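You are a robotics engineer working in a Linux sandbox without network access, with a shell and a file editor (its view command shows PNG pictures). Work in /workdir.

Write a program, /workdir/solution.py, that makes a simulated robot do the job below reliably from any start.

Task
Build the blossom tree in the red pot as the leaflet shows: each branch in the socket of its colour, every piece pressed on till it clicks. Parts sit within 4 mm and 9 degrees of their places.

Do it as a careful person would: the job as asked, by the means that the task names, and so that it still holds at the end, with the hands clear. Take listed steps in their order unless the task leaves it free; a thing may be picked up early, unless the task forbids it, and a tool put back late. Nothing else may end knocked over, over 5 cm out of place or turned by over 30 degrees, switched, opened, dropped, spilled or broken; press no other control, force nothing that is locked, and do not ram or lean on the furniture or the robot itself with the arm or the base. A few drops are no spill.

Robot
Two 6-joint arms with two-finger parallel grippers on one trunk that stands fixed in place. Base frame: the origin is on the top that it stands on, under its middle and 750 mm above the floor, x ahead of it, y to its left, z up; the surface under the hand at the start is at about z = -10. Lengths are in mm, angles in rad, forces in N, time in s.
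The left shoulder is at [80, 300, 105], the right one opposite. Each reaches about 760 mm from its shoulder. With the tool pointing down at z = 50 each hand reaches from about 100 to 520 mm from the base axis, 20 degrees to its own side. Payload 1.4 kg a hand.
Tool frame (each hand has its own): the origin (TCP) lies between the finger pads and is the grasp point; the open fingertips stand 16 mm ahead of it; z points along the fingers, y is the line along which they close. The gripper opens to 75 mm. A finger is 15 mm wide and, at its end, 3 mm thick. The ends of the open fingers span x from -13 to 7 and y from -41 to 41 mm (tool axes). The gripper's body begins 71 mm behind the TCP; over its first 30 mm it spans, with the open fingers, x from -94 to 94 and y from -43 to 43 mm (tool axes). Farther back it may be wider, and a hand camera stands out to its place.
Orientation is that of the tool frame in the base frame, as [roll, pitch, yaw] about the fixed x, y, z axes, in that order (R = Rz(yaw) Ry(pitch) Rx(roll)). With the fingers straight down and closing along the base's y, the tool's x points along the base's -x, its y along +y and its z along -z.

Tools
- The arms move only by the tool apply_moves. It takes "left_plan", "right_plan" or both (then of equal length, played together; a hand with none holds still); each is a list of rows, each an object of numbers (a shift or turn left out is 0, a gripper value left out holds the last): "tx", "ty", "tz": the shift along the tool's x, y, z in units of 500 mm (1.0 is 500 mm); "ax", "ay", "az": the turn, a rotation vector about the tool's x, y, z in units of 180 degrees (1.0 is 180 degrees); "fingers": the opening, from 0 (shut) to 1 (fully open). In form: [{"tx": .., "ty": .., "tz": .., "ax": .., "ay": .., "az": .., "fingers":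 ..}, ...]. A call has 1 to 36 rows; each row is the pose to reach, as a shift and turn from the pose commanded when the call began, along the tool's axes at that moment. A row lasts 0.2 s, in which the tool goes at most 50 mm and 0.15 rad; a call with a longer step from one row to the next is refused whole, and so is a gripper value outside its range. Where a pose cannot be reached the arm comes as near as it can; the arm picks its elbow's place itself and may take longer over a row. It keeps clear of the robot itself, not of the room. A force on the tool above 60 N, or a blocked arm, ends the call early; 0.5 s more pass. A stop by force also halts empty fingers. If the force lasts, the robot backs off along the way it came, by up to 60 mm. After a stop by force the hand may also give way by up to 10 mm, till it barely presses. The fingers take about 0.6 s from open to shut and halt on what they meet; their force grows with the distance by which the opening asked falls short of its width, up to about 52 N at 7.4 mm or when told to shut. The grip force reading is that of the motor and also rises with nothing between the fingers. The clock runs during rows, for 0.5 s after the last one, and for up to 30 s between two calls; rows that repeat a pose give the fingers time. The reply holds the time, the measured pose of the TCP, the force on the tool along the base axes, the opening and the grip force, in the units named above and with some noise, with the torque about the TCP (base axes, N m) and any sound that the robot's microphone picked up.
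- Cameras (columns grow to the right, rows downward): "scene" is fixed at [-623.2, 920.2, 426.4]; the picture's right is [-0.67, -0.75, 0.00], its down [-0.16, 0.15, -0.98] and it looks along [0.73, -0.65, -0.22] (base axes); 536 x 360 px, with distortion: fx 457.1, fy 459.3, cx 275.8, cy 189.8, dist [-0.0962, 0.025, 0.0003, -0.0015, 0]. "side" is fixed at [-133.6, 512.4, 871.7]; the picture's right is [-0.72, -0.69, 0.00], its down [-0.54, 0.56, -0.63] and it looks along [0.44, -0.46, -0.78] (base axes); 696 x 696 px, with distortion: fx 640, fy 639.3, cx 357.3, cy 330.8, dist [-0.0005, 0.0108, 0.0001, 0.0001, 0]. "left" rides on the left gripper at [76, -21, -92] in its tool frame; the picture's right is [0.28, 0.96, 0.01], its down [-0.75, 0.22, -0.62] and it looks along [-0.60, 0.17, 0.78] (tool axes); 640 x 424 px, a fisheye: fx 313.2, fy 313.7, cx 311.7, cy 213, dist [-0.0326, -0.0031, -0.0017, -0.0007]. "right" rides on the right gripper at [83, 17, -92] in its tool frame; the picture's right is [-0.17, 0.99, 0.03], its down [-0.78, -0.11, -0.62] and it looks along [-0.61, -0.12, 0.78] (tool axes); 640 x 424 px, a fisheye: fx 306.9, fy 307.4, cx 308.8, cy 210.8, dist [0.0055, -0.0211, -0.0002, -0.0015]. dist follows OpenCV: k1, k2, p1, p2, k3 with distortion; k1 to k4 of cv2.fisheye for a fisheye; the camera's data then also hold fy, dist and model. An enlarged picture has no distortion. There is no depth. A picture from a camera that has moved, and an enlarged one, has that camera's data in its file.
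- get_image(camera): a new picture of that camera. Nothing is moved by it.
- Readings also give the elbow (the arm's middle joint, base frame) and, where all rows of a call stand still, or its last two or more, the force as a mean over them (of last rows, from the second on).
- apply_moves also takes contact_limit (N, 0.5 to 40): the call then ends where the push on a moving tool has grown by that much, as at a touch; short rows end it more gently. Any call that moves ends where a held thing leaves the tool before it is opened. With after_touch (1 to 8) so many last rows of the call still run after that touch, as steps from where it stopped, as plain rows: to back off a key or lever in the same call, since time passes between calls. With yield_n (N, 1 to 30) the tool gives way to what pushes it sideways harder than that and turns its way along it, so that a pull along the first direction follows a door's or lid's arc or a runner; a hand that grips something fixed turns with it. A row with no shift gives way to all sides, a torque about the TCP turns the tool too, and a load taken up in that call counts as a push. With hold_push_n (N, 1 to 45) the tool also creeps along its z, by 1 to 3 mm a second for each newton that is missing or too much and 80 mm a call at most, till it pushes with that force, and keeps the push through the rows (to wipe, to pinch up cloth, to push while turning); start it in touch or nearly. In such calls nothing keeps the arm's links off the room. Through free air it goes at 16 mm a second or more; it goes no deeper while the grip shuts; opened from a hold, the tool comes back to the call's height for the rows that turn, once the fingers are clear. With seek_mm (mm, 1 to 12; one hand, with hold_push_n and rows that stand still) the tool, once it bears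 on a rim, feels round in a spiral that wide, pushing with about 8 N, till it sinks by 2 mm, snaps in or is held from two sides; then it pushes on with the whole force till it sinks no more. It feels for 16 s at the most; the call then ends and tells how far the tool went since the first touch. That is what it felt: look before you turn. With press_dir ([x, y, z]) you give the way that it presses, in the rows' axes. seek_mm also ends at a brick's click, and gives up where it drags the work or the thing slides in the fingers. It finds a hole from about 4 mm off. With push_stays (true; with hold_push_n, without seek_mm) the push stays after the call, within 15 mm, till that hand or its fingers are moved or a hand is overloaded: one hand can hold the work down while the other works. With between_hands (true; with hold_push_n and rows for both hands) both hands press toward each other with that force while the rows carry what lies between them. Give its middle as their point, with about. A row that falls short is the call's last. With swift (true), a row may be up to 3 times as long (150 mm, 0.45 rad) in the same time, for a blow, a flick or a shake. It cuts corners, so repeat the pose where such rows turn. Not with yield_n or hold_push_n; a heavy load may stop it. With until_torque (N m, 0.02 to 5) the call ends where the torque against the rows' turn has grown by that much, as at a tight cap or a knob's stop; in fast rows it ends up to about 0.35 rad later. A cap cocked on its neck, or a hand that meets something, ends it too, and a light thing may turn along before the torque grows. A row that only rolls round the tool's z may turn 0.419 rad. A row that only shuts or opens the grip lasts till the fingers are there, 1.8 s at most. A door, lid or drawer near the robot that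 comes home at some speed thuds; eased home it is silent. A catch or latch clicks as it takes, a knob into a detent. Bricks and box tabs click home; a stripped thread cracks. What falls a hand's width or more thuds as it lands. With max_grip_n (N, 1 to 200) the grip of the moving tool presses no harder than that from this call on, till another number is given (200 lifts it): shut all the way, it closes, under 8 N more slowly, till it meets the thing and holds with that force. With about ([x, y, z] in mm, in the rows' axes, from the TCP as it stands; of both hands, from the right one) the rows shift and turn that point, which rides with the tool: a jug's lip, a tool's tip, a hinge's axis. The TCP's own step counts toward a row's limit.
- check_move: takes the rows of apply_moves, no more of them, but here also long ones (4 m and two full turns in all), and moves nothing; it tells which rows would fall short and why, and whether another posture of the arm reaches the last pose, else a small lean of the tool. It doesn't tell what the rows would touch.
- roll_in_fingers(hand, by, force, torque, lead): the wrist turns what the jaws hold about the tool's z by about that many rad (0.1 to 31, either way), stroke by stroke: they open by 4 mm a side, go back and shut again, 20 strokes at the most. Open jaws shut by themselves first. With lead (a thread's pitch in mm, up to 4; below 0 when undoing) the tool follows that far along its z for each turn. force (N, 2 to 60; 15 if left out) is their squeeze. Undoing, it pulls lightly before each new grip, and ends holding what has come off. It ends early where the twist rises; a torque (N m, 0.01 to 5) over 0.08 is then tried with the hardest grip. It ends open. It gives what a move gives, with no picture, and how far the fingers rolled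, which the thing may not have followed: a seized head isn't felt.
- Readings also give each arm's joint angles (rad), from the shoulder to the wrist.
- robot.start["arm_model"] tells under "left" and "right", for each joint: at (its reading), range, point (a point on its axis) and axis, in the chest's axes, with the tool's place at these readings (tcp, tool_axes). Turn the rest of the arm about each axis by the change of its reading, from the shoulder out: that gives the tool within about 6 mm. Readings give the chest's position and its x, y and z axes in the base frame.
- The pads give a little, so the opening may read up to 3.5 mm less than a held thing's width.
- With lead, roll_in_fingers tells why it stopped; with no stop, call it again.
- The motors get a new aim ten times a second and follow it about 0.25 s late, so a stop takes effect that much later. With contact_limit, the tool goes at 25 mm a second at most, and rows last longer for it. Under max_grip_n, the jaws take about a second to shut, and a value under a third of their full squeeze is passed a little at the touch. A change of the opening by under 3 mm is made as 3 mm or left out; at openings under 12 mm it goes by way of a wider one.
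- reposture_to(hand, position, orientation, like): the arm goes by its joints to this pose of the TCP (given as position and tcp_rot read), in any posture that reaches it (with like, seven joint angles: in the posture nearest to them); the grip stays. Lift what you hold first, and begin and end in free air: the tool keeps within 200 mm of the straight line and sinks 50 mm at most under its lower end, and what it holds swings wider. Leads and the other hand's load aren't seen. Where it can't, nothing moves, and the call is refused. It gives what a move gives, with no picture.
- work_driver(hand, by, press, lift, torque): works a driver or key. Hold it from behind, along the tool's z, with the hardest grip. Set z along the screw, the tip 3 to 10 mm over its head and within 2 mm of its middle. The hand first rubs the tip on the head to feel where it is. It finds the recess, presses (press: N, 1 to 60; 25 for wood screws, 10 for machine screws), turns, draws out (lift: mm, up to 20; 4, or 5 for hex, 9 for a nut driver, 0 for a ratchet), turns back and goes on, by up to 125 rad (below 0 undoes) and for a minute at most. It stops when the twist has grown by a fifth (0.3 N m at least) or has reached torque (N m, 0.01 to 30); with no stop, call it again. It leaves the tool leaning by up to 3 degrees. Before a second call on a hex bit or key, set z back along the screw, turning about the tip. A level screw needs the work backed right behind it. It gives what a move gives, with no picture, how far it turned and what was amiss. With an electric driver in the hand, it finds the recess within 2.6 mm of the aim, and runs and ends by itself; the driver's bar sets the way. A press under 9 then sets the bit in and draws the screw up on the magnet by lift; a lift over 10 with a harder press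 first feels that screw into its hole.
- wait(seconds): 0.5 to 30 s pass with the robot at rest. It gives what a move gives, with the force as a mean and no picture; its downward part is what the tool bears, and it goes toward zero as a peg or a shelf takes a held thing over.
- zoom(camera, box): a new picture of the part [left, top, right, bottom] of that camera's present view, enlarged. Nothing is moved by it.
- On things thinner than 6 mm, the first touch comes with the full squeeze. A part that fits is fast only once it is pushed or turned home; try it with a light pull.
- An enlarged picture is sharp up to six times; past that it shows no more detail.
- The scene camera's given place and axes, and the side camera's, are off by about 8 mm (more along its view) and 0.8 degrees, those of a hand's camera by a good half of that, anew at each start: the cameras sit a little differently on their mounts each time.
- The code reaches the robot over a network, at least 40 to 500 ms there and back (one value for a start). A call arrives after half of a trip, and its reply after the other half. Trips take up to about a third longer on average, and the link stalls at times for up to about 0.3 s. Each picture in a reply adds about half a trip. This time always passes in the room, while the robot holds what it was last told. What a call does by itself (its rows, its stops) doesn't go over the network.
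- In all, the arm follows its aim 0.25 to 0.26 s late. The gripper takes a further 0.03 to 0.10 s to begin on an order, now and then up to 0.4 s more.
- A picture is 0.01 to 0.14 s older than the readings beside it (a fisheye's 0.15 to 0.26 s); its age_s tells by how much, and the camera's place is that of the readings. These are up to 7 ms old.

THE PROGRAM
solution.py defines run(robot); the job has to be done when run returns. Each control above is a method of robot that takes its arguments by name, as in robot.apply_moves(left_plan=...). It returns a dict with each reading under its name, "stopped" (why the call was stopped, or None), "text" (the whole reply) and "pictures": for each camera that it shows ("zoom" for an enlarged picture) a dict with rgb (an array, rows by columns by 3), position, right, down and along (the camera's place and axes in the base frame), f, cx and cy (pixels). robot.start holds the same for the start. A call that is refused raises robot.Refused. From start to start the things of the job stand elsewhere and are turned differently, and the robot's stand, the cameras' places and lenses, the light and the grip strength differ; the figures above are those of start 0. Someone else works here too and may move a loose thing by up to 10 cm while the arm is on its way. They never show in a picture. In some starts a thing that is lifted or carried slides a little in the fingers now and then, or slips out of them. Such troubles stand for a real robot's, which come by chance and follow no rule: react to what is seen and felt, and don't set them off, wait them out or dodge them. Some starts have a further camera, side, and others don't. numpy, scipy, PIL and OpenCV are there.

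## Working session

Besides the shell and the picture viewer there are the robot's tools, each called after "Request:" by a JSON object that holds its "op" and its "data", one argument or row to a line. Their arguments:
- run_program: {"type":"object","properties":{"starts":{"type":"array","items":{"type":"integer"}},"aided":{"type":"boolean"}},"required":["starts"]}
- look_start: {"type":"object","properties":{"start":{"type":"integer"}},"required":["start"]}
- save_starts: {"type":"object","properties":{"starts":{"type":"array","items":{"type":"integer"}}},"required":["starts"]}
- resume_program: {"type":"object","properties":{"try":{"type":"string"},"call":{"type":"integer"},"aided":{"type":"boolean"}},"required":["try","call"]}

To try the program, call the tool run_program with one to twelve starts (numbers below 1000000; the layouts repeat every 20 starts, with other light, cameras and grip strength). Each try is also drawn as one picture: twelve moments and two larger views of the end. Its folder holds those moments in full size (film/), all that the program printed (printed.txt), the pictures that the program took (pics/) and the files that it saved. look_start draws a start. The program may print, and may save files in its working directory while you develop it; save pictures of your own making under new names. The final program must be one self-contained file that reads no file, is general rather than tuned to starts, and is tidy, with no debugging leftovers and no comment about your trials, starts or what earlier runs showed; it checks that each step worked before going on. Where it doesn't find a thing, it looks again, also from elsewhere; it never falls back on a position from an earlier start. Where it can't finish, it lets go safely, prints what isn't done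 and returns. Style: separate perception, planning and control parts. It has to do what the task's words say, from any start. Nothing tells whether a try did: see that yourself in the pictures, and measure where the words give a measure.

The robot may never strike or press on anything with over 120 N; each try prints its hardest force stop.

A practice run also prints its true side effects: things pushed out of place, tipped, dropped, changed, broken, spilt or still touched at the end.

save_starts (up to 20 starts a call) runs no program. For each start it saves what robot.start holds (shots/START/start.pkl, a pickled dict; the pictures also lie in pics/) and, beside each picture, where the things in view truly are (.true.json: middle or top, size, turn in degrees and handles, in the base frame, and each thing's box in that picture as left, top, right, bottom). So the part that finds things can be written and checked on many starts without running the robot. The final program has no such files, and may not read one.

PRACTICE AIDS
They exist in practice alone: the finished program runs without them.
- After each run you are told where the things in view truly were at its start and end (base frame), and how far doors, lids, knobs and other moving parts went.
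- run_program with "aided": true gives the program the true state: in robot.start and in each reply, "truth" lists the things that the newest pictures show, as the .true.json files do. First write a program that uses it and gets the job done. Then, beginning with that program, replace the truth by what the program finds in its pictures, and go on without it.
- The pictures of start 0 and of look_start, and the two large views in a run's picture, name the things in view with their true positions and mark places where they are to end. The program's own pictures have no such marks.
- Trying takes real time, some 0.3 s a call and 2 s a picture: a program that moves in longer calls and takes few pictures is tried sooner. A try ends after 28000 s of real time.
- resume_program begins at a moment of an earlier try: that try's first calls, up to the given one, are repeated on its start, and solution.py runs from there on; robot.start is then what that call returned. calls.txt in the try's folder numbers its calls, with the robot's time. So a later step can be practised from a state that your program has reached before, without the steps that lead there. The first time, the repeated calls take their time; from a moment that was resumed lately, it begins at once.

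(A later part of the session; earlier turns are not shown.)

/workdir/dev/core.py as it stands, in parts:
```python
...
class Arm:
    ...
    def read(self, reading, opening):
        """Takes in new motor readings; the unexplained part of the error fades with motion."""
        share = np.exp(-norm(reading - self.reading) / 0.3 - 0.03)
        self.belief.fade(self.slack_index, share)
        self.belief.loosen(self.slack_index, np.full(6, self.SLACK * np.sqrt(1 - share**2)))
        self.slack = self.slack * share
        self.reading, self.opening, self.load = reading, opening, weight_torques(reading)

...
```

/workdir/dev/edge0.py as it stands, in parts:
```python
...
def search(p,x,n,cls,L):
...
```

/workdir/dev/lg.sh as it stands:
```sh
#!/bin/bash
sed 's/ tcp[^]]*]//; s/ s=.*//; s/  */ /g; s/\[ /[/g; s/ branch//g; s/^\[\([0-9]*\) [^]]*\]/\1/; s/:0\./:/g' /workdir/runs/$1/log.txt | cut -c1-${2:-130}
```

```bash
cd /workdir/runs; for d in 037_start[013] 038_start[5679] 039_start{1,2,3,4,6,7,8,10}; do echo "== $d $(grep -o 's=[0-9.]*' $d/log.txt | tail -1)"; awk '/PART 5/{on=1} on' $d/log.txt | python3 -c "
import sys,re
L=sys.stdin.read().split('\n');o=[]
for i,l in enumerate(L):
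    m=re.search(r'\] grip (\w) .* op([\d.]+) g(\d+)',l)
    if m and float(m[2])<35:
        s=f'{m[1]}{m[2]}/{m[3]}'
        for k in L[i+1:]:
            if 'left the tool' in k and 'REPLY' in k: s+='!'
            n=re.search(r'\] line .* op([\d.]+) g(\d+)',k)
            if n: s+=f'>{n[1]}/{n[2]}';break
        o.append(s)
print(' '.join(o[:12]))
"; done
```

```text
== 037_start0 s=1.0026
r25.4/7>25.2/6 r23.5/6>23.5/11 r25.1/6>23.9/8 r25.4/6>25.4/6
== 037_start1 s=1.0127
r24.9/16>24.4/8 r25.7/6>24.2/9 r23.8/10>23.8/10 r25.3/7>25.3/6
== 037_start3 s=0.9627

== 038_start5 s=1.0380
r24.4/9>24.1/8
== 038_start6 s=1.0397

== 038_start7 s=1.0593
r26.4/8>26.4/7 r26.1/7>26.1/7 r26.1/7>26.1/7 r25.8/9>25.8/9 r26.4/7>26.4/7 r26.4/7>26.4/8
== 038_start9 s=0.9772
r22.8/8>22.8/8 r22.1/6>22.1/11 r23.1/7>23.1/7 l23.5/8>23.5/8 r23.1/7>23.1/7 l23.1/7>23.1/6 r23.5/7>23.1/6 r23.1/7>23.1/7 r23.5/7>23.1/6 l24.1/12>23.1/7 l23.5/8>23.5/7 l23.1/7>23.1/7
== 039_start1 s=1.0132
r25.5/8!>25.1/6 r26.0/4>26.0/4 r26.0/4>26.0/4 r25.1/14!>25.7/4
== 039_start2 s=0.9426
r23.8/11!>24.1/4 r24.1/3>23.8/3 r23.8/6!>23.4/4 l23.4/6!>23.4/6 r23.8/3>23.8/3 l23.4/8!>23.1/5 r23.4/7!>23.1/6 r23.8/10!>23.1/5 r23.4/4!>23.4/5 l23.4/6>23.4/6 l23.1/7!>22.8/6 l23.4/5!>23.4/5
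== 039_start3 s=0.9606
r24.1/8>24.1/7 r24.1/5!>23.8/4 r24.4/6!>23.9/4
== 039_start4 s=0.9551
r24.7/14!>24.4/5 r24.2/4>24.2/4 r23.9/13!>23.9/6 r24.2/5>24.2/6 r23.9/8!>23.7/7 r24.4/10!>23.4/7 r23.4/37!>24.4/5 r24.4/14!>24.2/5 r23.7/6!>23.7/7 r24.4/14!!>24.2/5 r24.2/12!>23.4/7 l23.9/9!>23.4/6
== 039_start6 s=1.0393
r26.4/9!>26.0/6 r26.4/4>26.4/4
== 039_start7 s=1.0600
r27.3/12!>27.0/4 r27.0/7>26.7/6
== 039_start8 s=0.9515
r24.1/6>23.9/5 r24.0/6>23.8/4 r23.9/5>23.9/5 l24.1/5>23.9/5 r24.1/6>23.9/5 l23.7/6!>23.6/5 r24.3/6>24.0/5 r23.8/6!>23.6/5 r24.4/3>24.4/4 l24.5/3>24.5/4 l24.1/6>23.8/5 l23.8/6!>23.7/5
== 039_start10 s=1.0404
r26.0/10!>25.8/8 r25.8/4!>25.8/3 r26.0/3>26.0/4 r26.4/6>26.4/6 r26.0/3>26.0/3 l26.2/4>26.0/3 r26.4/6>26.4/6 r26.0/3>26.0/3 r25.5/6!>25.3/4 r26.4/5>26.6/6 l26.2/6>26.2/6 l26.0/4>26.0/4
```

```bash
cd /workdir/dev; ./lg.sh 038_start5 150 | awk '/PART 5/{on=1} on' | grep -v " see \|TROUBLE" | head -48
```

```text
247 PART 5 sprig on the red (right)
247 best_flower right 0.52 [209. -258. 17.]
250 locate 250 right loc sprig:90
251 line e[0.1 0.4 0.1] r F[0 -1 0] op44.0 g0 
253 line e[-1. 0.1 -0.2] r F[0 0 0] op44.0 g0 
254 grip r F[4 1 1] op24.4 g9 
255 line e[-1.9 -0.7 -1.7] r F[0 0 -1] op24.1 g8 
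256 pick DONE clicked=False local[6.8 0.1 23.2 -156.2 -5.5 104.3]
256 turn_seat right 0.66
258 bring DONE off[-0.2 -0.4 19.2 -0.3 -0.4 -0.3] clicked=False local[6.8 0.1 23.2 -156.2 -5.5 104.3]
260 watch off[1.1 -1.9 18.9 -0.6 0.1 -1. ]
261 line e[0.2 0.5 0.5] r F[0 0 0] op24.1 g8 off[-0.1 -0.6 13.7 -0.2 -0.1 -0.2]
263 watch off[-0.3 -0.4 14. -0.1 0. -0.4]
264 feel_down r F[0 -1 2] op24.1 g7 off[0. -0.3 6.1 -0.6 0. 0.1]
265 line e[-0.7 -1.1 -2.7] r F[-1 -1 -1] op24.1 g7 off[0.4 1.4 10.4 0.4 -0. 0.2]
267 watch off[-0.1 2. 10.6 1.5 0.2 -0.4]
268 line e[0.6 -0. 0.9] r F[-1 2 2] op24.1 g8 off[-0.7 -0.2 13.1 -0.3 0.2 0.1]
269 feel_down r F[0 -2 0] op24.1 g7 off[-0.4 -0. 5.9 -0.4 0.1 0. ]
270 line e[0. -0.1 5.2] r F[0 1 4] op23.8 g8 off[-0.1 -0.1 5.8 -0.5 0.1 -0.1]
271 line e[-0.6 -1.1 -1.7] r F[0 -1 -1] op24.1 g8 off[0.2 1.3 11.4 0.2 0.1 -0.1]
273 watch off[0.2 1.7 11.9 0.7 0.2 -0.2]
274 line e[0.4 0.8 1. ] r F[0 1 0] op24.1 g8 off[-0.2 -0.8 13.1 0.1 0. -0.3]
275 feel_down r F[0 -2 1] op24.1 g8 off[0.2 -0.6 5.9 -0.5 -0.1 -0.1]
276 line e[0.2 0.4 5.3] r F[0 0 5] op23.8 g7 off[-0.1 -0.8 5.8 -0.7 0. -0.2]
276 PRINT sprig on the red (right): the sprig on the red (right) does not go on
277 line e[-0.1 -1.1 -1.8] r F[0 -2 -2] op24.1 g7 off[-0.4 0.5 12.8 -0.4 0.2 -0.3]
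277 turn_seat right 0.68
280 bring DONE off[0.1 0.4 16.5 -0. 0.1 -0.1] clicked=False local[6.8 0. 23.4 -154.9 -6.6 105.3]
282 watch off[0.4 0.6 16.8 0.3 0.2 -0.3]
283 line e[0.7 1.3 1.4] r F[-1 0 2] op24.1 g8 off[-0.3 -1.5 14.5 -0.2 0. -0.3]
285 watch off[-0.4 -0.9 14.6 0. -0.1 -0.2]
286 line e[0. 0.3 1.5] r F[0 2 2] op24.1 g8 off[0.1 -0.4 13.6 -0.3 -0.2 0.1]
287 feel_down r F[0 -1 2] op24.1 g7 off[0.3 -0.3 6.3 -0.5 -0.3 -0.2]
288 line e[-0.2 -0.8 -1.6] r F[-1 -2 -2] op24.1 g7 off[-0. 1. 11.6 0.3 -0. 0.1]
290 watch off[-0.3 1. 11.5 0.2 0. 0.1]
291 line e[0.2 0.2 0.2] r F[-1 -1 0] op24.1 g7 off[-0.2 -0.2 12.4 0.1 0. 0.2]
292 feel_down r F[0 -1 0] op24.1 g8 off[-0. -0.1 6.1 -0.4 -0. -0.3]
293 line e[-1.1 -1.3 -0.2] r F[-1 -1 -1] op24.1 g7 off[0.8 1.6 12.9 0.1 -0.1 0.1]
295 watch off[0.5 1.7 13.1 0.1 -0.1 0.1]
296 line e[0.1 1. 1.8] r F[0 -1 0] op24.1 g8 off[0.2 -1.1 14. -0.3 0. 0.1]
297 line e[0.4 0. -0.4] r F[1 2 2] op24.1 g8 off[-0.4 -0.1 11.8 0. 0.1 -0.1]
298 feel_down r F[0 -1 0] op23.8 g7 off[-0.1 -0.3 6.1 -0.4 -0.1 -0.3]
298 PRINT sprig on the red (right): the sprig on the red (right) does not go on
299 line e[-0.3 -1.2 -1.6] r F[1 0 -1] op24.1 g8 off[-0.1 1.1 13.3 -0.2 0. -0.3]
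299 turn_seat right 0.67
302 bring DONE off[0.2 0.8 17.2 -0.3 -0. -0.1] clicked=False local[7. -0. 23.4 -154.4 -6.7 105.3]
304 watch off[0. 0.8 17.2 -0.2 -0. -0.5]
305 line e[0.2 0.9 1.5] r F[-1 0 1] op24.1 g8 off[0.2 -0.9 14.6 0. -0.1 -0.1]
```

```bash
cd /workdir/dev; cat > ev.sh <<'E'
#!/bin/bash
# ev.sh RUN from to [width]: condensed log
./lg.sh $1 400 | awk -v a=$2 -v b=$3 '$1>=a && $1<=b' | grep -v "TROUBLE in \(advance\|line\|pick\|insert\|bring\|recover\)\|REPLY {'stopped\|CHECKPOINT\|${5:-zzzz}" | sed 's/; the commanded pose is now the measured one//; s/clicked=//; s/blossom/bl/g; s/ on the / /' | cut -c1-${4:-120}
E
chmod +x ev.sh; grep -c "does not go on" ../runs/039_*/log.txt | grep -v ":0"; ./ev.sh 039_start3 255 345 120 " see \| push \|watch"
```

```text
../runs/039_start5/log.txt:3
255 line e[1.1 1.1 0.5] r F[0 0 1] op41.7 g0 
256 line e[-0.2 1.5 -0.7] r F[0 0 0] op41.7 g0 
257 line e[0. 0.2 0.3] r F[-1 2 0] op41.7 g0 
258 grip r F[-3 2 0] op24.1 g8 
259 line e[-1.6 0.2 -1.2] r F[-1 0 -2] op24.1 g7 
260 locate 260 right loc sprig:96
260 pick DONE False local[8.1 -0.9 22.5 178.5 -25.2 177.2]
260 turn_seat right 0.71
261 ANEW aim [1.12 0.28 -0.16 1.04 0.01 0.18] at [1.08 0.26 -0.17 1.05 0.01 0.14]
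262 PRINT sprig red (right): stopped in row 30 (right hand): the held thing left the tool
263 line e[-0.5 -0.3 -2.2] r F[-1 -2 -2] op23.9 g6 
264 locate 264 right loc sprig:93
267 turn_seat right 0.71
270 bring DONE off[-0.3 -1.4 16.2 0.1 0.5 -0.3] False local[9.2 -0.2 23.4 -179.9 -25. 178.3]
273 line e[-0.8 -0.3 -0.2] r F[0 3 0] op23.9 g7 off[-0.6 0.6 12.3 0.2 -0.2 0.1]
276 feel_down r F[-2 -2 0] op26.7 g18 off[0.1 0.7 1.4 -0.2 0.1 0.3]
277 line e[-1. 0.3 0.9] r F[0 2 1] op26.7 g18 off[-0.3 1. 1.3 -0.1 0.2 0.3]
279 REPLY {'heard': 'snap'}
280 insert DONE off[-0.2 1.3 0.2 -0. -0. 0.5] True local[9.2 -0.3 23.6 179.8 -25.4 178.9]
281 grip r F[-1 -2 -1] op41.9 g0 off[0. -0. -0. 0. 0. 0.]
282 line e[-0.9 -0.9 -2.8] r F[-1 -2 -2] op41.9 g0 off[0. -0. -0. 0. 0. 0.]
284 release DONE off[0. -0.1 0.1 -0.4 -0.2 -0.3] True local[48.2 -26.4 31.5 -0.4 -0.2 179.7]
284 PART 6 bl red (left)
284 best_flower right 0.62 [379. -354. 16.]
287 locate 287 right loc bl:97
288 line e[0.2 0.4 -0.4] r F[0 -1 1] op41.9 g0 
289 locate 289 right loc bl:97
290 line e[-0. 0.5 -0.4] r F[0 -1 1] op41.9 g0 
291 ANEW aim [-0.17 0.05 0.62 0.51 0.04 -0.07] at [-0.17 0.05 0.62 0.51 0.04 -0.06]
292 TROUBLE in grip stopped in row 1 (right hand): the held thing left the tool
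292 PRINT bl red (left): stopped in row 1 (right hand): the held thing left the tool
293 grip r F[0 0 0] op42.4 g0 
294 line e[-2. 0.8 -2.8] r F[0 1 -1] op42.4 g0 
304 find_flowers 13/13
304 best_flower right 0.62 [379. -352. 16.]
306 locate 306 right loc bl:97
307 line e[0. -0.9 -0.9] r F[-1 0 1] op42.4 g0 
308 locate 308 right loc bl:97
309 line e[-0.1 -0.6 0. ] r F[0 -1 1] op42.4 g0 
310 grip r F[-3 2 0] op24.1 g5 
311 ANEW aim [-0.17 0.02 0.57 0.59 0.03 -0.06] at [-0.17 0.05 0.6 0.53 0.04 -0.06]
312 PRINT bl red (left): stopped in row 1 (right hand): the held thing left the tool
313 line e[-1.1 0. -1.3] r F[0 -1 -2] op23.8 g4 
314 locate 314 right loc bl:92
317 turn_seat right 0.72
320 bring DONE off[-1.2 -2.8 18.2 0.1 0.2 -0.3] False local[6.7 0. 21.7 -179.5 -24.5 179.9]
323 line e[0.4 0.2 -0.1] r F[0 0 1] op26.7 g17 off[0.4 -0.2 12.4 -0. -0.1 0. ]
326 feel_down r F[-1 -1 1] op26.7 g17 off[0.1 -0.1 2.9 -0.4 -0. -0.1]
327 line e[0.1 0.1 0.6] r F[2 1 3] op26.7 g17 off[0.1 -0.2 1.1 -0.4 -0. -0.1]
328 REPLY {'heard': 'snap'}
329 insert DONE off[-0.2 0.4 0.2 -0.1 0.2 -0. ] True local[6.8 0. 21.6 -179.9 -24.5 -179.7]
330 grip r F[-1 -1 0] op41.9 g0 off[-0. -0. -0. -0. 0. 0.]
331 line e[1.1 0.8 1.3] r F[2 2 1] op41.9 g0 off[-0. -0. -0. -0. 0. 0.]
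333 release DONE off[0.1 0. 0. -0.2 -0.6 0.3] True local[47.2 25.4 43. -0.2 -0.6 -179.7]
333 PART 7 bl red (tip)
333 best_flower right 0.62 [379. -292. 15.]
336 locate 336 right loc bl:94
338 line e[0.2 0.8 0.5] r F[0 0 1] op41.9 g0 
339 locate 339 right loc bl:91
340 line e[-0.7 0.4 -1.7] r F[-4 -1 -1] op41.9 g0 
341 ANEW aim [0.05 0.04 0.63 0.52 -0.1 0.24] at [0.05 0.04 0.63 0.52 -0.1 0.24]
342 TROUBLE in grip stopped in row 1 (right hand): the held thing left the tool
342 PRINT bl red (tip): stopped in row 1 (right hand): the held thing left the tool
343 grip r F[-1 0 0] op42.6 g0 
344 line e[-0.4 0.3 -1.7] r F[0 0 -2] op42.6 g0 
```

```bash
cd /workdir/runs; ls 038_start5 | grep -v "^ov_\|^pic_"; ls 038_start5/film; for d in 037_start[01] 038_start[79] 039_start{2,4,8,10}; do echo "== $d $(grep -o 's=[0-9.]*' $d/log.txt | tail -1)"; awk '/PART 5/{on=1} on' $d/log.txt | python3 -c "
import sys,re
o=[];last=None
for l in sys.stdin:
    m=re.search(r'\] (line|feel_down) .* op([\d.]+) g(\d+) off\[(.*)\]',l)
    n=re.search(r'push \[.*?\] ([\d.]+) off\[(.*)\]',l)
    if 'bring DONE' in l: o.append('|');last=None
    if m and float(m[2])<35:
        op=float(m[2]);h=float(m[4].split()[2])
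        if last is None or op>last+1: o.append(f'{m[1][0]}{h:.0f}:{op:.0f}')
        last=op
    if n and last and float(n[1])>last+1: last=float(n[1]);o.append(f'p:{last:.0f}')
print(' '.join(o))
"; done
```

```text
calls.txt
ck_0.pkl
ck_1.pkl
ck_2.pkl
ck_3.pkl
ck_4.pkl
ck_5.pkl
film
film.png
log.txt
pics
printed.txt
solution.py
00_0s.png
01_22s.png
02_59s.png
03_97s.png
04_129s.png
05_166s.png
06_227s.png
07_297s.png
08_374s.png
09_476s.png
10_591s.png
11_719s.png
== 037_start0 s=1.0026
| l14:28 | l13:24 f3:28 | l13:28 | l11:25 f1:28
== 037_start1 s=1.0127
| l14:24 f3:28 | l12:24 f3:28 | l12:24 f3:28 | l11:25 f2:29
== 038_start7 s=1.0593
| l14:26 f4:30 | l14:26 f2:30 | l13:26 f4:30 | l13:30 | l13:26 f4:30 | l9:30
== 038_start9 s=0.9772
| l10:22 f2:27 | l11:22 f4:27 | l13:22 f3:27 | l13:28 | l14:28 | l11:23 f3:27 | l12:27 | l15:23 f1:28 | l10:23 f2:28 | l11:27 | l12:24 f2:28 | l13:23 f2:28 | l12:23 f2:28 | l13:28
== 039_start2 s=0.9426
| l13:24 f3:26 | l15:24 f2:26 | l13:23 f2:26 | l12:26 | l7:24 f2:26 | l11:23 f2:26 | l10:26 | l10:23 f4:26 | l8:23 f2:26 | l14:26 | l14:26 | l12:26 | l12:26
== 039_start4 s=0.9551
| l14:26 | l13:24 f2:26 | l12:27 | l9:24 f1:27 | l12:24 f2:27 | l10:23 f4:27 | l12:27 | l10:26 | l13:24 f2:26 | l8:26 | l10:23 f3:27 | l13:26 | l10:26 | l12:27
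== 039_start8 s=0.9515
| l12:24 f3:26 | l14:24 f4:27 | l14:24 f1:26 | l14:24 f2:26 | l14:24 f2:26 | l11:24 f4:26 | l11:26 | l12:24 f2:26 | l12:24 f2:27 | l13:27 | l12:26 | l13:24 f1:26 | l13:26 | l13:27
== 039_start10 s=1.0404
| l15:26 f4:29 | l14:26 f6:28 | l15:26 f3:29 | l12:29 | l13:26 f2:29 | l13:26 f2:29 | l14:26 f4:29 | l13:26 f2:29 | l12:25 l13:29 | l11:27 | l13:29 | l12:26 f3:29 | l11:26 f4:30 | l12:29 | l11:29
```

```bash
cd /workdir/runs; python3 -c "
import cv2
im=cv2.imread('038_start5/film.png');print(im.shape)"; cat ../dev/leaf.py; ls -d *start5; grep -n "heard\|PART" 038_start5/log.txt | cut -c1-80
```

```text
(1000, 1280, 3)
import pickle,json,cv2,numpy as np
Z=pickle.load(open('runs/003_start5/z.pkl','rb'))
j=json.load(open('runs/002_start5/pics/001_zoom.json'))
K=lambda p:np.array([[p['f'],0,p['cx']],[0,p['f'],p['cy']],[0,0,1]])
j2=json.load(open('runs/002_start5/pics/002_zoom.json'))
c=[np.linalg.inv(K(j))@[*p,1] for p in [(15,343),(532,18),(686,422)]]+[np.linalg.inv(K(j2))@[47,521,1]]
c=np.float32([p[:2] for p in c])
W,H=1600,1250
Hm=cv2.getPerspectiveTransform(c,np.float32([[0,0],[W,0],[W,H],[0,H]]))
out=np.zeros((H,W,3),np.uint8)
for z in Z:
    w=cv2.warpPerspective(z['rgb'],Hm@np.linalg.inv(K(z)),(W,H),flags=cv2.INTER_CUBIC)
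    m=cv2.erode(cv2.warpPerspective(np.ones((696,696),np.uint8),Hm@np.linalg.inv(K(z)),(W,H)),np.ones((7,7)))
    out[m>0]=w[m>0]
cv2.imwrite('view/leaf.png',out[...,::-1])
002_start5
003_start5
038_start5
039_start5
126:[71 147s 134] PART 0 trunk
149:[93 192s 175] REPLY {'heard': 'snap'}
162:[98 213s 224] PART 1 blue branch
200:[133 292s 300] REPLY {'heard': 'snap'}
209:[137 297s 304] PART 2 red branch
248:[169 371s 383] REPLY {'heard': 'snap'}
257:[173 376s 388] PART 3 green branch
298:[207 462s 461] REPLY {'heard': 'snap'}
307:[211 467s 465] PART 4 white branch
347:[243 546s 531] REPLY {'heard': 'snap'}
356:[247 551s 535] PART 5 sprig on the red branch (right)
```

View /workdir/runs/038_start5/film.png

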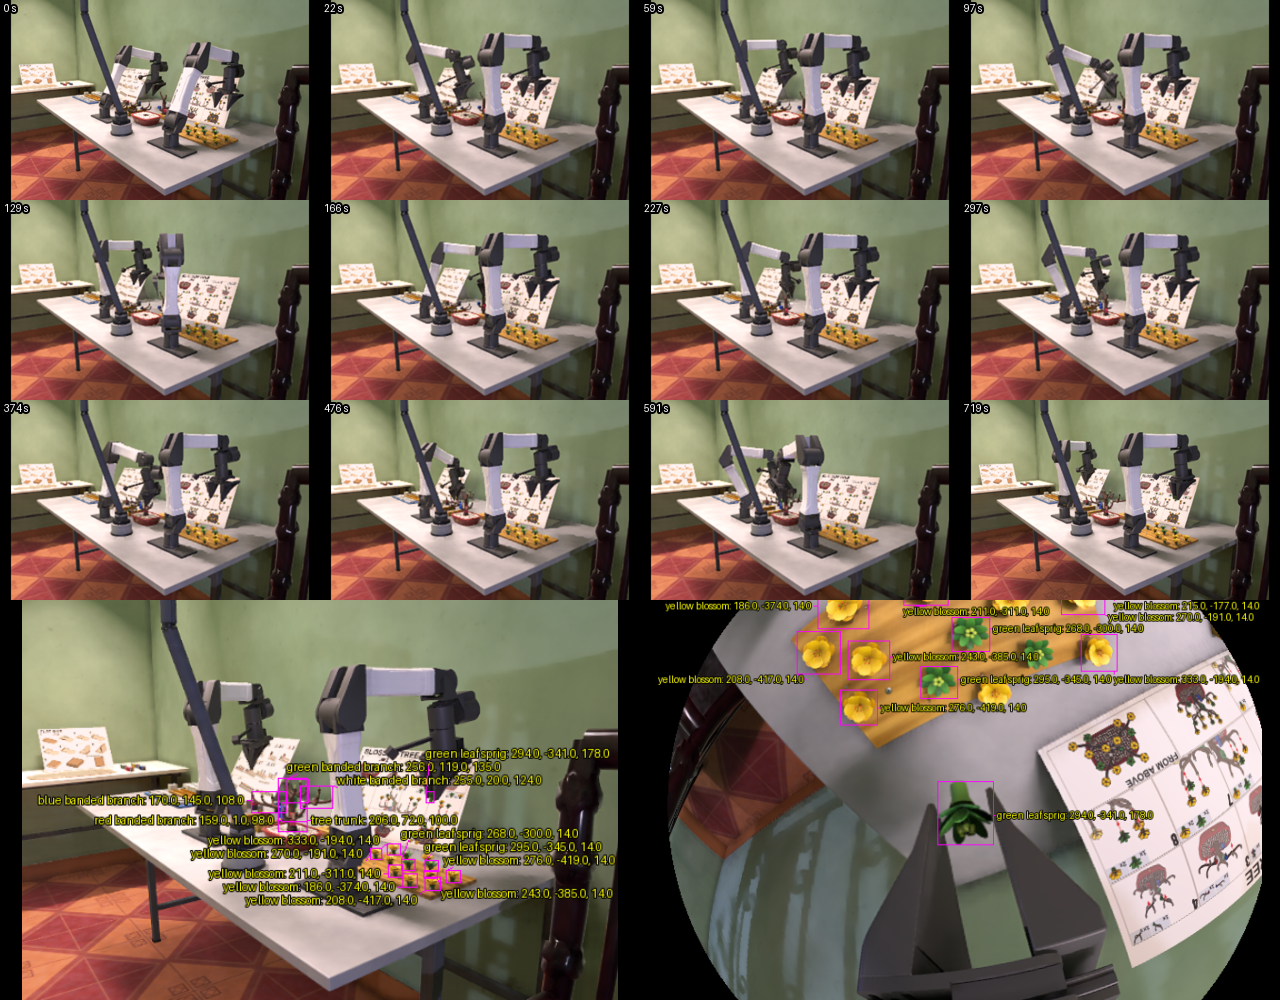

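```bash
cd /workdir; python3 dev/leaf.py; python3 -c "
import cv2
im=cv2.imread('view/leaf.png');cv2.imwrite('view/a.png',cv2.resize(im,None,fx=.8,fy=.8,interpolation=cv2.INTER_AREA))"
```

```text
(no output)
```

View /workdir/view/a.png

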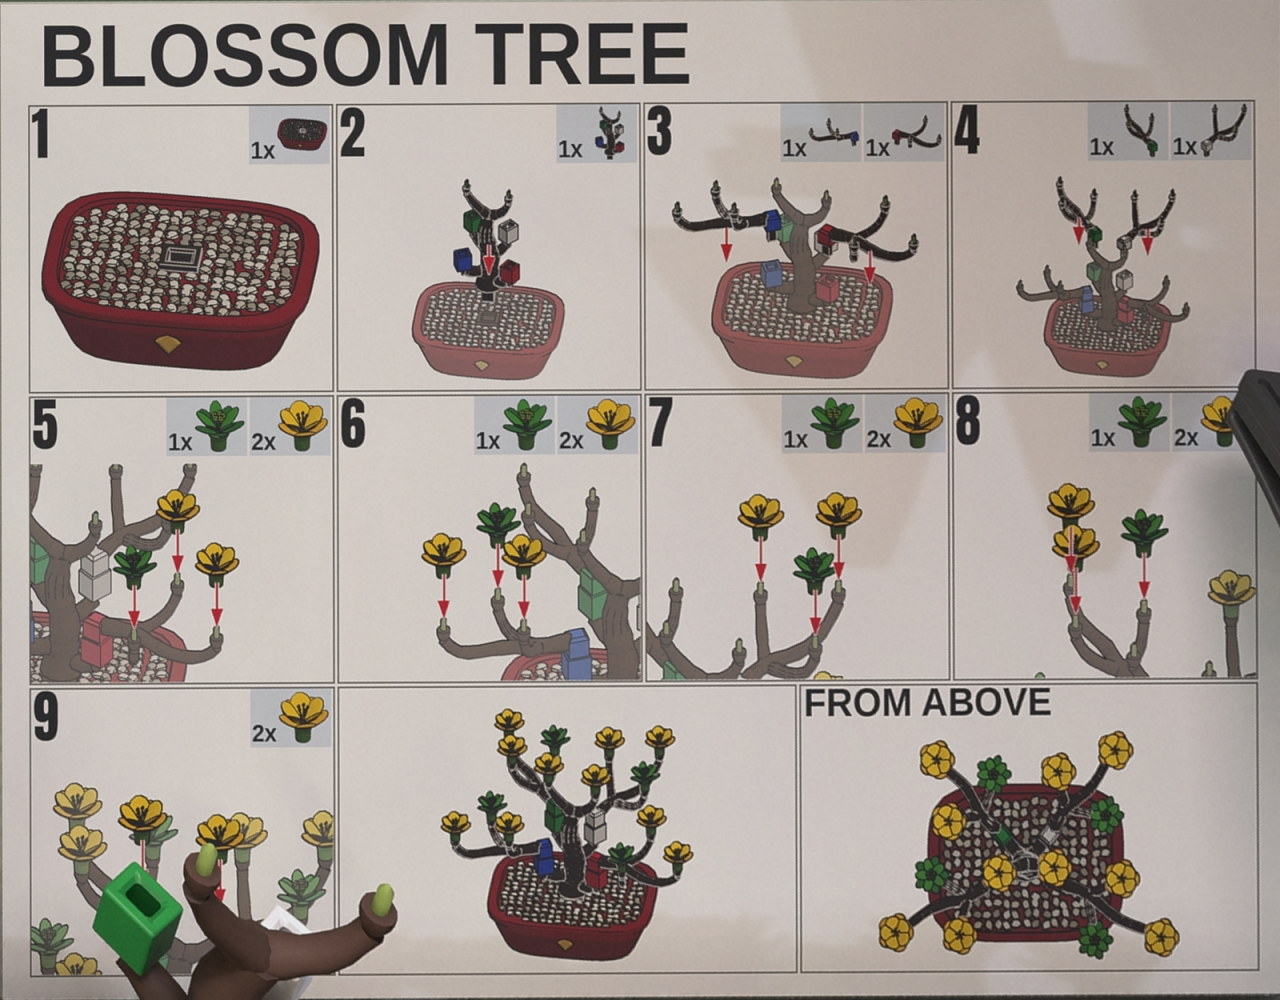

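```bash
cd /workdir/dev; ./ev.sh 039_start0 70 82 130; echo; ./ev.sh 039_start5 108 132 130 " see "; echo;  ./ev.sh 039_start11 176 206 130 " see "; echo; ./ev.sh 039_start15 183 204 130
```

```text
72 find_flowers 14/14
72 PART 0 trunk
75 locate 75 left loc trunk:91
76 line e[0.5 -0.5 1.5] l F[3 -1 2] op30.9 g0 
77 locate 77 left loc trunk:92
78 line e[0.1 -0.6 0.4] l F[3 0 1] op30.9 g0 
79 grip l F[3 -1 1] op15.5 g52 
80 ANEW aim [-0.42 0.33 -0.24 1.29 -0.27 0.98] at [-0.41 0.33 -0.24 1.29 -0.27 0.98]
81 PRINT trunk: stopped in row 6 (left hand): the held thing left the tool
81 PRINT trunk: the trunk was dropped
81 PRINT trunk: the trunk was dropped
81 PRINT trunk: the trunk was dropped
81 PRINT Stopped: the trunk could not be fitted.
81 PRINT Not done: trunk, blue, red, green, white, sprig red (right), bl on the red (left), bl on the red (tip), sprig on the blue
82 end

110 bring DONE off[0.8 -2.2 24.4 0. -0.1 0.6] False local[-57. 0.2 32. 179.9 10.5 -2.5]
112 watch off[1.2 -2.5 24.4 1.1 -0.3 0.7]
113 line e[0.6 -0.7 0.4] l F[1 -1 -1] op9.5 g53 off[-1.1 -0.1 20.6 0.2 0.5 -0. ]
115 watch off[-1.7 0.4 20.2 0.2 0.5 -0.1]
116 line e[-0.1 0.1 -0.1] l F[1 -1 0] op9.5 g53 off[0.1 0.2 18.6 0. 0.1 -0.2]
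117 feel_down l F[0 -1 2] op9.5 g53 off[0.9 -1.7 9.9 -0.5 -0.1 0.1]
118 line e[0.1 0.8 5.8] l F[1 0 5] op9.5 g53 off[0.6 -0.7 6.5 -0.3 0.2 0.2]
119 line e[-0. 1.1 -1.5] l F[-1 1 -2] op9.5 g53 off[1.2 -0.6 17.6 -0.3 -0.4 0.1]
121 watch off[0.9 -0.4 17.6 0.8 -0.2 0.1]
122 feel_down l F[1 -2 2] op9.5 g53 off[0.2 -0.8 10.7 -0.3 -0. 0.4]
123 line e[-0.5 0.1 6.3] l F[1 0 5] op9.5 g53 off[0.1 0. 7.3 -0.1 0.6 0.3]
124 line e[-0.2 -0.4 -0.1] l F[0 1 -1] op9.5 g53 off[-0.2 0.4 19.3 -0. -0.1 -0. ]
126 watch off[-0.2 -0.5 19.1 0.7 -0.2 0.1]
127 feel_down l F[1 -1 2] op9.5 g52 off[-0.4 -1.7 13.5 -0.3 0.5 0.4]
127 PRINT blue: the blue does not go on
128 line e[0.4 0.8 0.1] l F[0 0 -2] op9.5 g53 off[0.2 -2.1 33.4 -0.4 0.3 0.1]
129 line e[-0.2 -0.5 0.1] l F[-1 -1 -1] op9.5 g53 
129 turn_seat left 0.00
129 PRINT blue: the blue cannot be placed as it is held
130 line e[-0.1 -0.3 -0.7] l F[0 1 -1] op9.5 g53 
130 turn_seat left 0.00
130 PRINT blue: the blue cannot be placed as it is held
131 REPLY {'left hand out of reach, approached as far as the arm can': 'row 4 (row 4: joint 4 at its end (1 is at the shoulder); s
131 ANEW aim [-0.91 -0.44 0.26 1.54 -0.03 0.28] at [-0.92 -0.45 0.28 1.53 -0.03 0.27]
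132 line e[0.1 -0.8 -2.9] l F[-1 1 0] op9.5 g53 

176 line e[-0.3 0.4 -0.3] l F[0 1 1] op17.1 g0 
177 locate 177 left loc green:84
178 line e[-0.7 1.2 -0.4] l F[0 1 1] op17.1 g0 
179 line e[-1.4 -0.6 -0.9] l F[-1 2 0] op17.1 g0 
180 line e[-0.8 -0.7 -0.5] l F[0 0 -1] op17.1 g0 
181 grip l F[1 0 0] op7.2 g60 
182 line e[0.2 0.2 -0.5] l F[0 1 -1] op7.2 g60 
183 locate 183 left loc green:89
183 pick DONE False local[31.9 18.7 42.6 -167.8 8.9 -123.2]
183 turn_seat left 0.09
186 bring DONE off[0.6 0. 25.8 -0.4 -0.2 0.2] False local[31.9 18.7 42.6 -167.8 8.9 -123.2]
188 watch off[0.7 0.4 26.1 -0.9 -0.1 -1. ]
189 line e[-0.4 0.3 -0.2] l F[1 0 1] op7.2 g60 off[-0.2 0.6 19.3 0.1 0. -0.2]
191 watch off[-0.5 1.3 19. 0.1 0.2 -0.4]
192 line e[-0.2 0.6 0.1] l F[2 1 0] op7.2 g60 off[-0. 0.8 18.6 0. 0. -0.4]
193 feel_down l F[1 -2 0] op7.2 g60 off[0.8 0.1 9.3 -0. -0.1 0.2]
194 line e[0.4 0.1 1.4] l F[1 1 3] op7.2 g60 off[0.6 -0.4 1.8 -0.1 -0.3 0.3]
194 insert DONE off[0.6 -0.4 1.8 -0.1 -0.3 0.3] False local[31.8 19.2 42.2 -168.4 8.6 -122.1]
195 grip l F[2 0 2] op17.1 g0 off[0. 0. 0. 0. 0. 0.]
196 REPLY {'left hand out of reach, approached as far as the arm can': 'row 5 (row 5: joint 4 at its end (1 is at the shoulder); s
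196 ANEW aim [0.06 -0.16 0.22 1.57 -0.24 -1.57] at [0.05 -0.16 0.26 1.53 -0.24 -1.58]
197 line e[0.3 -0.7 -7.9] l F[-2 -1 0] op17.1 g0 off[0. 0. 0. 0. 0. 0.]
199 watch off[0.3 -0.1 1.9 -0.4 3.1 1.5]
199 release DONE off[0.3 -0.1 1.9 -0.4 3.1 1.5] False local[24. 20.6 76.8 -0.4 3.1 41.5]
201 choose_press left
201 path left 30 None 0.4s
201 path left 20 None 0.5s
201 path left 10.0 3 0.4s
203 line e[-1.7 -10.7 5.1] l F[0 -2 5] op3.4 g60 off[0.3 -0.1 1.9 -0.4 3.1 1.5]
204 TROUBLE in watch the green or its seat is not where it should be
204 TROUBLE in push_home the green or its seat is not where it should be
204 PRINT green: the green or its seat is not where it should be
205 grip l F[3 -3 3] op17.1 g0 off[0.3 -0.1 1.9 -0.4 3.1 1.5]
206 line e[-8.3 0.2 -4.5] l F[-2 0 0] op17.1 g0 off[0.3 -0.1 1.9 -0.4 3.1 1.5]

183 locate 183 left loc green:90
183 pick DONE False local[28.8 18.3 37.2 -167.8 8.8 -122.5]
183 turn_seat left 0.19
186 bring DONE off[0.2 0.6 24.8 0.3 -0.7 -0.5] False local[28.8 18.3 37.2 -167.8 8.8 -122.5]
188 see 187 left green:88 pot:1.00 trunk:84 red:91 blue:95 
188 see 188 right green:77 pot:1.00 trunk:73 red:91 blue:83 
188 watch off[-0.2 2. 24.1 0.1 -1.5 -2.5]
189 line e[0.1 -0.6 -1. ] l F[1 0 1] op6.4 g58 off[-0.3 -0.6 17.7 0.2 0.1 0.1]
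191 see 190 left green:88 pot:99 trunk:81 red:92 blue:96 
191 see 191 right green:84 pot:1.00 trunk:75 red:88 blue:83 
191 watch off[-0.6 -0.5 17.8 0.2 0.1 0.1]
192 feel_down l F[0 -1 0] op6.4 g58 off[-0.4 0.2 9.2 -0.4 0. 0.1]
193 line e[-0. 0. 0.9] l F[-1 0 1] op6.4 g58 off[-0.1 -0.1 1.6 -0. 0.2 0.2]
193 insert DONE off[-0.1 -0.1 1.6 -0. 0.2 0.2] False local[27.9 19. 37.5 -167.8 9.4 -120.4]
194 grip l F[0 1 -1] op16.5 g0 off[0. -0. 0. 0. 0. -0.]
195 line e[-1.7 -0.1 -0.9] l F[-1 -1 -1] op16.5 g0 off[0. -0. 0. 0. 0. -0.]
197 see 196 left green:88 pot:1.00 trunk:74 red:89 blue:96 
197 see 197 right green:86 pot:1.00 trunk:76 red:84 blue:87 
197 watch off[0.2 -0.2 1.9 -0.5 3.1 1.6]
197 release DONE off[0.2 -0.2 1.9 -0.5 3.1 1.6] False local[22.9 19.6 73.2 -0.5 3.1 41.6]
199 choose_press left
201 line e[22.7 -10.6 11. ] l F[3 0 3] op2.3 g58 off[0.2 -0.2 1.9 -0.5 3.1 1.6]
202 see 202 left pot:90 trunk:70 red:48 blue:75 
202 see 202 left | miss
202 see 202 left pot:87 trunk:69 red:46 blue:75 
202 TROUBLE in watch the green or its seat is not where it should be
202 TROUBLE in push_home the green or its seat is not where it should be
202 PRINT green: the green or its seat is not where it should be
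```

```bash
cd /workdir/dev; ./ev.sh 039_start7 318 388 110 " see \| line \|path"; echo; ./ev.sh 039_start7 238 275 110 " see \| line \|path"
```

```text
318 grip r F[3 2 2] op27.0 g7 
320 locate 320 right loc bl:92
320 pick DONE False local[7. -0.1 23.6 -155.8 -6.3 104.2]
320 turn_seat right 0.50
322 bring DONE off[-0.5 2. 18.8 0. 0.2 -0.1] False local[7. -0.1 23.6 -155.8 -6.3 104.2]
324 watch off[-1. 2.5 18.7 0. 0.3 -0.7]
327 watch off[-0.1 -1.2 14. -0.2 0.2 -0.1]
330 feel_down r F[0 -1 0] op29.6 g16 off[0.4 -0.7 3.4 -0.4 -0.3 0.1]
332 push [-2. -2. 4.] 29.6 off[-0.7 -0.6 0.5 -0.1 0.2 0.1]
333 push [0. 1. 9.] 29.6 off[-0.1 -0. 0.3 -0.2 0.3 0.1]
334 push [-1. -1. 10.] 29.6 off[0.3 0.3 -0.2 0.1 0.3 0.2]
335 push [-1. -2. 11.] 29.6 off[-0.3 0.7 -0.7 0.2 0.4 0.1]
336 push [-2. -1. 14.] 29.6 off[-0.4 0.9 -1.1 0.2 0.4 0. ]
337 push [-1. -1. 16.] 29.6 off[-0.4 1.6 -1.4 0.6 0.5 0.2]
338 push [-1. -1. 17.] 29.6 off[-0.9 2. -4. 1. 0.7 0.2]
339 push [2. 3. 3.] 29.6 off[-0. -0.9 1.3 -0.3 0.2 0.1]
339 insert DONE off[-0. -0.9 1.3 -0.3 0.2 0.1] False local[7. -0.1 23.7 -155.8 -6.7 104.7]
340 grip r F[0 0 0] op41.8 g0 off[0. -0. -0. -0. 0. -0.]
343 watch off[0.3 -0.5 1.3 -0.7 0.2 0.4]
343 release DONE off[0.3 -0.5 1.3 -0.7 0.2 0.4] False local[51.6 27.9 48.7 -0.7 0.2 -104.6]
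345 choose_press right
348 watch off[0.3 -0.5 1.4 -0.5 0.2 0.3]
351 push [0. 1. 7.] 0.0 off[0.3 -0.5 1.4 -0.5 0.2 0.3]
352 push [-1. -2. 7.] 0.0 off[0.3 -0.5 1.4 -0.5 0.2 0.3]
353 push [2. 1. 14.] 0.0 off[0.3 -0.5 1.4 -0.5 0.2 0.3]
354 push [0. -0. 15.] 0.0 off[0.3 -0.5 1.4 -0.5 0.2 0.3]
355 push [-1. -2. 16.] 0.0 off[0.3 -0.5 1.4 -0.5 0.2 0.3]
356 push [0. -0. 20.] 0.0 off[0.3 -0.5 1.4 -0.5 0.2 0.3]
357 push [-3. -3. -3.] 0.0 off[0.3 -0.5 1.4 -0.5 0.2 0.3]
360 watch off[0.5 -0.2 1.4 -0.2 0.4 -0.5]
360 TROUBLE in push_home the bl red (left) did not click
360 PRINT bl red (left): the bl on the red (left) did not click
365 locate 365 left loc bl:67
365 locate 365 left loc bl:66
366 watch off[1.3 -0.7 1.8 -0.3 0.4 -0.3]
368 choose_press right
371 watch off[0.5 -0.3 1.3 -0.3 0.4 -0.4]
377 push [-1. -1. 6.] 0.0 off[0.5 -0.3 1.3 -0.3 0.4 -0.4]
378 push [-2. -1. 8.] 0.0 off[0.5 -0.3 1.3 -0.3 0.4 -0.4]
379 push [0. 0. 14.] 0.0 off[0.5 -0.3 1.3 -0.3 0.4 -0.4]
380 push [2. 1. 18.] 0.0 off[0.5 -0.3 1.3 -0.3 0.4 -0.4]
381 push [-0. -1. 16.] 0.0 off[0.5 -0.3 1.3 -0.3 0.4 -0.4]
382 push [-2. -1. 20.] 0.0 off[0.5 -0.3 1.3 -0.3 0.4 -0.4]
383 push [-3. -2. -1.] 0.0 off[0.5 -0.3 1.3 -0.3 0.4 -0.4]
386 watch off[0.1 -0.3 1.6 -0.2 0.5 -1. ]
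386 TROUBLE in push_home the bl red (left) did not click
386 PRINT bl red (left): the bl on the red (left) did not click

240 watch off[-0.3 0. 1.6 -0.3 -0. -0.4]
240 release DONE off[-0.3 0. 1.6 -0.3 -0. -0.4] False local[23.1 -21.9 68.3 -0.3 -0. -43.9]
242 choose_press left
245 watch off[-0.3 0.1 1.6 -0.3 -0. -0.4]
248 push [-0. 0. 12.] 0.0 off[-0.3 0.1 1.6 -0.3 -0. -0.4]
249 push [0. -2. 21.] 0.0 off[-0.3 0.1 1.6 -0.3 -0. -0.4]
250 push [-2. 2. 24.] 0.0 off[-0.3 0.1 1.6 -0.3 -0. -0.4]
251 push [-4. 4. -2.] 0.0 off[-0.3 0.1 1.6 -0.3 -0. -0.4]
254 watch off[-0.1 0.4 1.9 -0.2 0.4 -0.2]
254 TROUBLE in push_home the white did not click
254 PRINT white: the white did not click
260 locate 260 left loc white:97
261 watch off[-0.2 0.3 1.9 -0.4 0.4 -0.4]
263 choose_press right
266 watch off[-0.3 0.3 1.8 -0.4 0.1 -0.3]
269 push [-1. -2. 11.] 0.0 off[-0.3 0.3 1.8 -0.4 0.1 -0.3]
270 push [-2. -2. 17.] 0.0 off[-0.3 0.3 1.8 -0.4 0.1 -0.3]
271 push [-1. -2. 22.] 0.0 off[-0.3 0.3 1.8 -0.4 0.1 -0.3]
272 push [2. 2. 31.] 0.0 off[-0.3 0.3 1.8 -0.4 0.1 -0.3]
273 REPLY {'heard': 'snap'}
273 push [-2. -1. 36.] 0.0 off[-0.3 0.3 1.8 -0.4 0.1 -0.3]
274 push [2. 2. 3.] 0.0 off[-0.3 0.3 1.8 -0.4 0.1 -0.3]
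```

```bash
cd /workdir/runs; cat > ../dev/snaps.py <<'E'
import sys,re,glob
for pat in sys.argv[1:]:
  for d in sorted(glob.glob('/workdir/runs/'+pat)):
    o=[];L=open(d+'/log.txt').read().split('\n');k=0
    for i,l in enumerate(L):
        m=re.search(r'PART (\d+)',l)
        if m:
            p=int(m[1]);k=0;mx=0
            if p==5: o.append('|')
        m=re.search(r'push \[(.*?)\] ([\d.]+) off\[(.*)\]',l)
        if m:
            k+=1;mx=max(mx,float(m[1].split()[2]))
            if 'snap' in L[i-1]: o.append(f"{mx:.0f}"+(f"({float(m[3].split()[2]):.0f})" if p>4 and float(m[3].split()[2])<-2 else ''))
        elif 'snap' in L[i-1]: o.append('0')
    print(d.split('/')[-1],' '.join(o))
E
python3 ../dev/snaps.py "03[789]_*"
```

```text
037_start0 15 28 36 28 39 | 14 2 2
037_start1 17 19 20 17 30 | 13 15 11(-2) 15
037_start2 
037_start3 28
038_start2 20 13 13 10 18 | 6 1 7 4
038_start3 20 25
038_start4 16 32
038_start5 9 12 13 10 18 |
038_start6 9 18 27 19 30 |
038_start7 8 32 33 25 36 | 13 21 13 10(-3) 18 17(-7)
038_start8 16 10 12 10 21 | 4 8
038_start9 21 32 25 24 20 | 9 3 3 9 2 3 5 0 3 7 3 4 2 3
039_start0 
039_start1 16 11 20 20 30 | 11 14 12
039_start10 18 12 12 11 11 | 8 7 6 6(-3) 7 3 11 2 5(-2) 6 11(-2) 10 8(-2) 10(-3)
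039_start11 34 12 14
039_start15 25 12 18
039_start2 21 11 11 12 19 | 5 7 8 5 8 6 6 7 7(-2) 0 6 5 9(-2)
039_start3 22 24 21 32 20 | 7 4
039_start4 15 24 34 33 24 | 8 10 8 11(-2) 10(-2) 8(-3) 7 8(-2) 5 8(-2) 6(-3) 10(-2) 11 7(-2)
039_start5 9
039_start6 9 10 24 19 33 | 18 5
039_start7 11 24 32 20 36 | 11
039_start8 15 12 10 11 19 | 2 6 8 4 11(-2) 7(-2) 10 10(-3) 8(-2) 5 7 8 12 11(-3)
```

```bash
cd /workdir/dev; sed -n 249,251p ../runs/039_start7/calls.txt | cut -c1-300; for s in "7 243 253" "1 262 272" "1 282 292" "6 261 271" "4 204 215"; do set -- $s; echo "== $1"; ./ev.sh 039_start$1 $2 $3 60 " see \|path\|watch"; done
```

```text
249 558.4 s apply_moves
250 562.0 s apply_moves
251 563.8 s apply_moves
== 7
244 line e[-0.7 -0.4 1.2] l F[1 -1 0] op0.0 g40 off[-0.3 0. 
246 line e[-0.4 0.5 -0. ] l F[1 -2 1] op0.0 g40 off[-0.3 0.1
247 line e[-0.1 0.3 2.5] l F[1 -1 2] op0.0 g40 off[-0.3 0.1 
248 push [-0. 0. 12.] 0.0 off[-0.3 0.1 1.6 -0.3 -0. -0.4]
249 push [0. -2. 21.] 0.0 off[-0.3 0.1 1.6 -0.3 -0. -0.4]
250 push [-2. 2. 24.] 0.0 off[-0.3 0.1 1.6 -0.3 -0. -0.4]
251 push [-4. 4. -2.] 0.0 off[-0.3 0.1 1.6 -0.3 -0. -0.4]
252 line e[0. 0.5 -1.3] l F[-1 2 -2] op0.0 g39 off[-0.3 0.1 
253 line e[0.3 0.4 -1. ] l F[-1 2 -2] op0.0 g40 off[-0.3 0.1
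== 1
263 line e[-0.2 0.4 -1.9] l F[1 -1 1] op0.0 g40 off[-0.2 0.3
265 line e[0.2 0. 0. ] l F[0 -1 1] op0.0 g39 off[-0.2 0.3 1.
266 line e[0.3 -0. 2.2] l F[4 -3 5] op0.0 g39 off[-0.2 0.3 1
267 push [1. 1. 11.] 0.0 off[-0.2 0.3 1.7 -0.4 -0. 0.1]
268 push [-1. -0. 20.] 0.0 off[-0.2 0.3 1.7 -0.4 -0. 0.1]
269 push [-0. 1. 26.] 0.0 off[-0.2 0.3 1.7 -0.4 -0. 0.1]
270 push [0. 0. 2.] 0.0 off[-0.2 0.3 1.7 -0.4 -0. 0.1]
271 line e[0. 0.6 -0.3] l F[-2 2 -1] op0.0 g40 off[-0.2 0.3 
272 line e[0.2 0.3 -0.8] l F[-2 1 -1] op0.0 g39 off[-0.2 0.3
== 1
283 line e[0.8 -0.2 1.3] l F[-5 4 -4] op0.0 g39 off[-0.2 -0.
285 line e[-0.3 -0.3 -0.3] l F[-3 2 -3] op0.0 g39 off[-0.5 0
286 line e[0.2 -0.8 3. ] l F[1 -2 2] op0.0 g39 off[-0.5 0.1 
287 push [-1. -0. 11.] 0.0 off[-0.5 0.1 1.9 -0.3 0.2 0.2]
288 push [1. -2. 21.] 0.0 off[-0.5 0.1 1.9 -0.3 0.2 0.2]
289 push [-0. 1. 25.] 0.0 off[-0.5 0.1 1.9 -0.3 0.2 0.2]
290 push [-2. 1. 0.] 0.0 off[-0.5 0.1 1.9 -0.3 0.2 0.2]
291 line e[0.2 -0.5 -0.2] l F[-1 1 -1] op0.0 g39 off[-0.5 0.
292 line e[0.9 0.5 -0. ] l F[-1 1 -1] op0.0 g39 off[-0.5 0.1
== 6
261 line e[0.8 0.3 -0.1] l F[1 -2 1] op0.0 g39 off[-0. 0.1 1
263 line e[1. 0.5 -0.5] l F[1 -2 1] op0.0 g39 off[-0.1 0.1 1
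264 line e[0.5 0.5 0.6] l F[1 -1 0] op0.0 g38 off[-0.1 0.1 1
265 line e[0.3 0.1 2.2] l F[2 -2 3] op0.0 g39 off[-0.1 0.1 1
266 push [-2. 2. 10.] 0.0 off[-0.1 0.1 1.6 -0.4 -0. -0.3]
267 push [0. -1. 19.] 0.0 off[-0.1 0.1 1.6 -0.4 -0. -0.3]
268 push [-1. 1. 23.] 0.0 off[-0.1 0.1 1.6 -0.4 -0. -0.3]
269 push [-2. 4. -2.] 0.0 off[-0.1 0.1 1.6 -0.4 -0. -0.3]
270 line e[-0.8 0. -1.4] l F[-2 1 -1] op0.0 g39 off[-0.1 0.1
271 line e[0.3 0.7 -0.1] l F[-2 2 -1] op0.0 g38 off[-0.1 0.1
== 4
205 line e[-1. -0.3 0.3] l F[0 0 1] op0.0 g41 off[0.4 -0. 1.
207 line e[-0.3 -0.9 0.3] l F[0 0 1] op0.0 g41 off[0.3 -0. 1
208 line e[-0. -0.1 -0.3] l F[-1 0 1] op0.0 g41 off[0.3 -0. 
209 line e[0.6 -0.4 2.4] l F[0 -1 4] op0.0 g41 off[0.3 -0. 1
210 push [-1. -0. 13.] 0.0 off[0.3 -0. 1.8 -0.4 3.1 1.6]
211 push [0. -1. 20.] 0.0 off[0.3 -0. 1.8 -0.4 3.1 1.6]
212 push [-1. 0. 24.] 0.0 off[0.3 -0. 1.8 -0.4 3.1 1.6]
213 push [2. -1. 3.] 0.0 off[0.3 -0. 1.8 -0.4 3.1 1.6]
214 line e[0.6 1.1 -2.4] l F[-1 1 0] op0.0 g41 off[0.3 -0. 1
215 line e[0.5 -0.3 -1.6] l F[-1 2 -1] op0.0 g41 off[0.3 -0.
```

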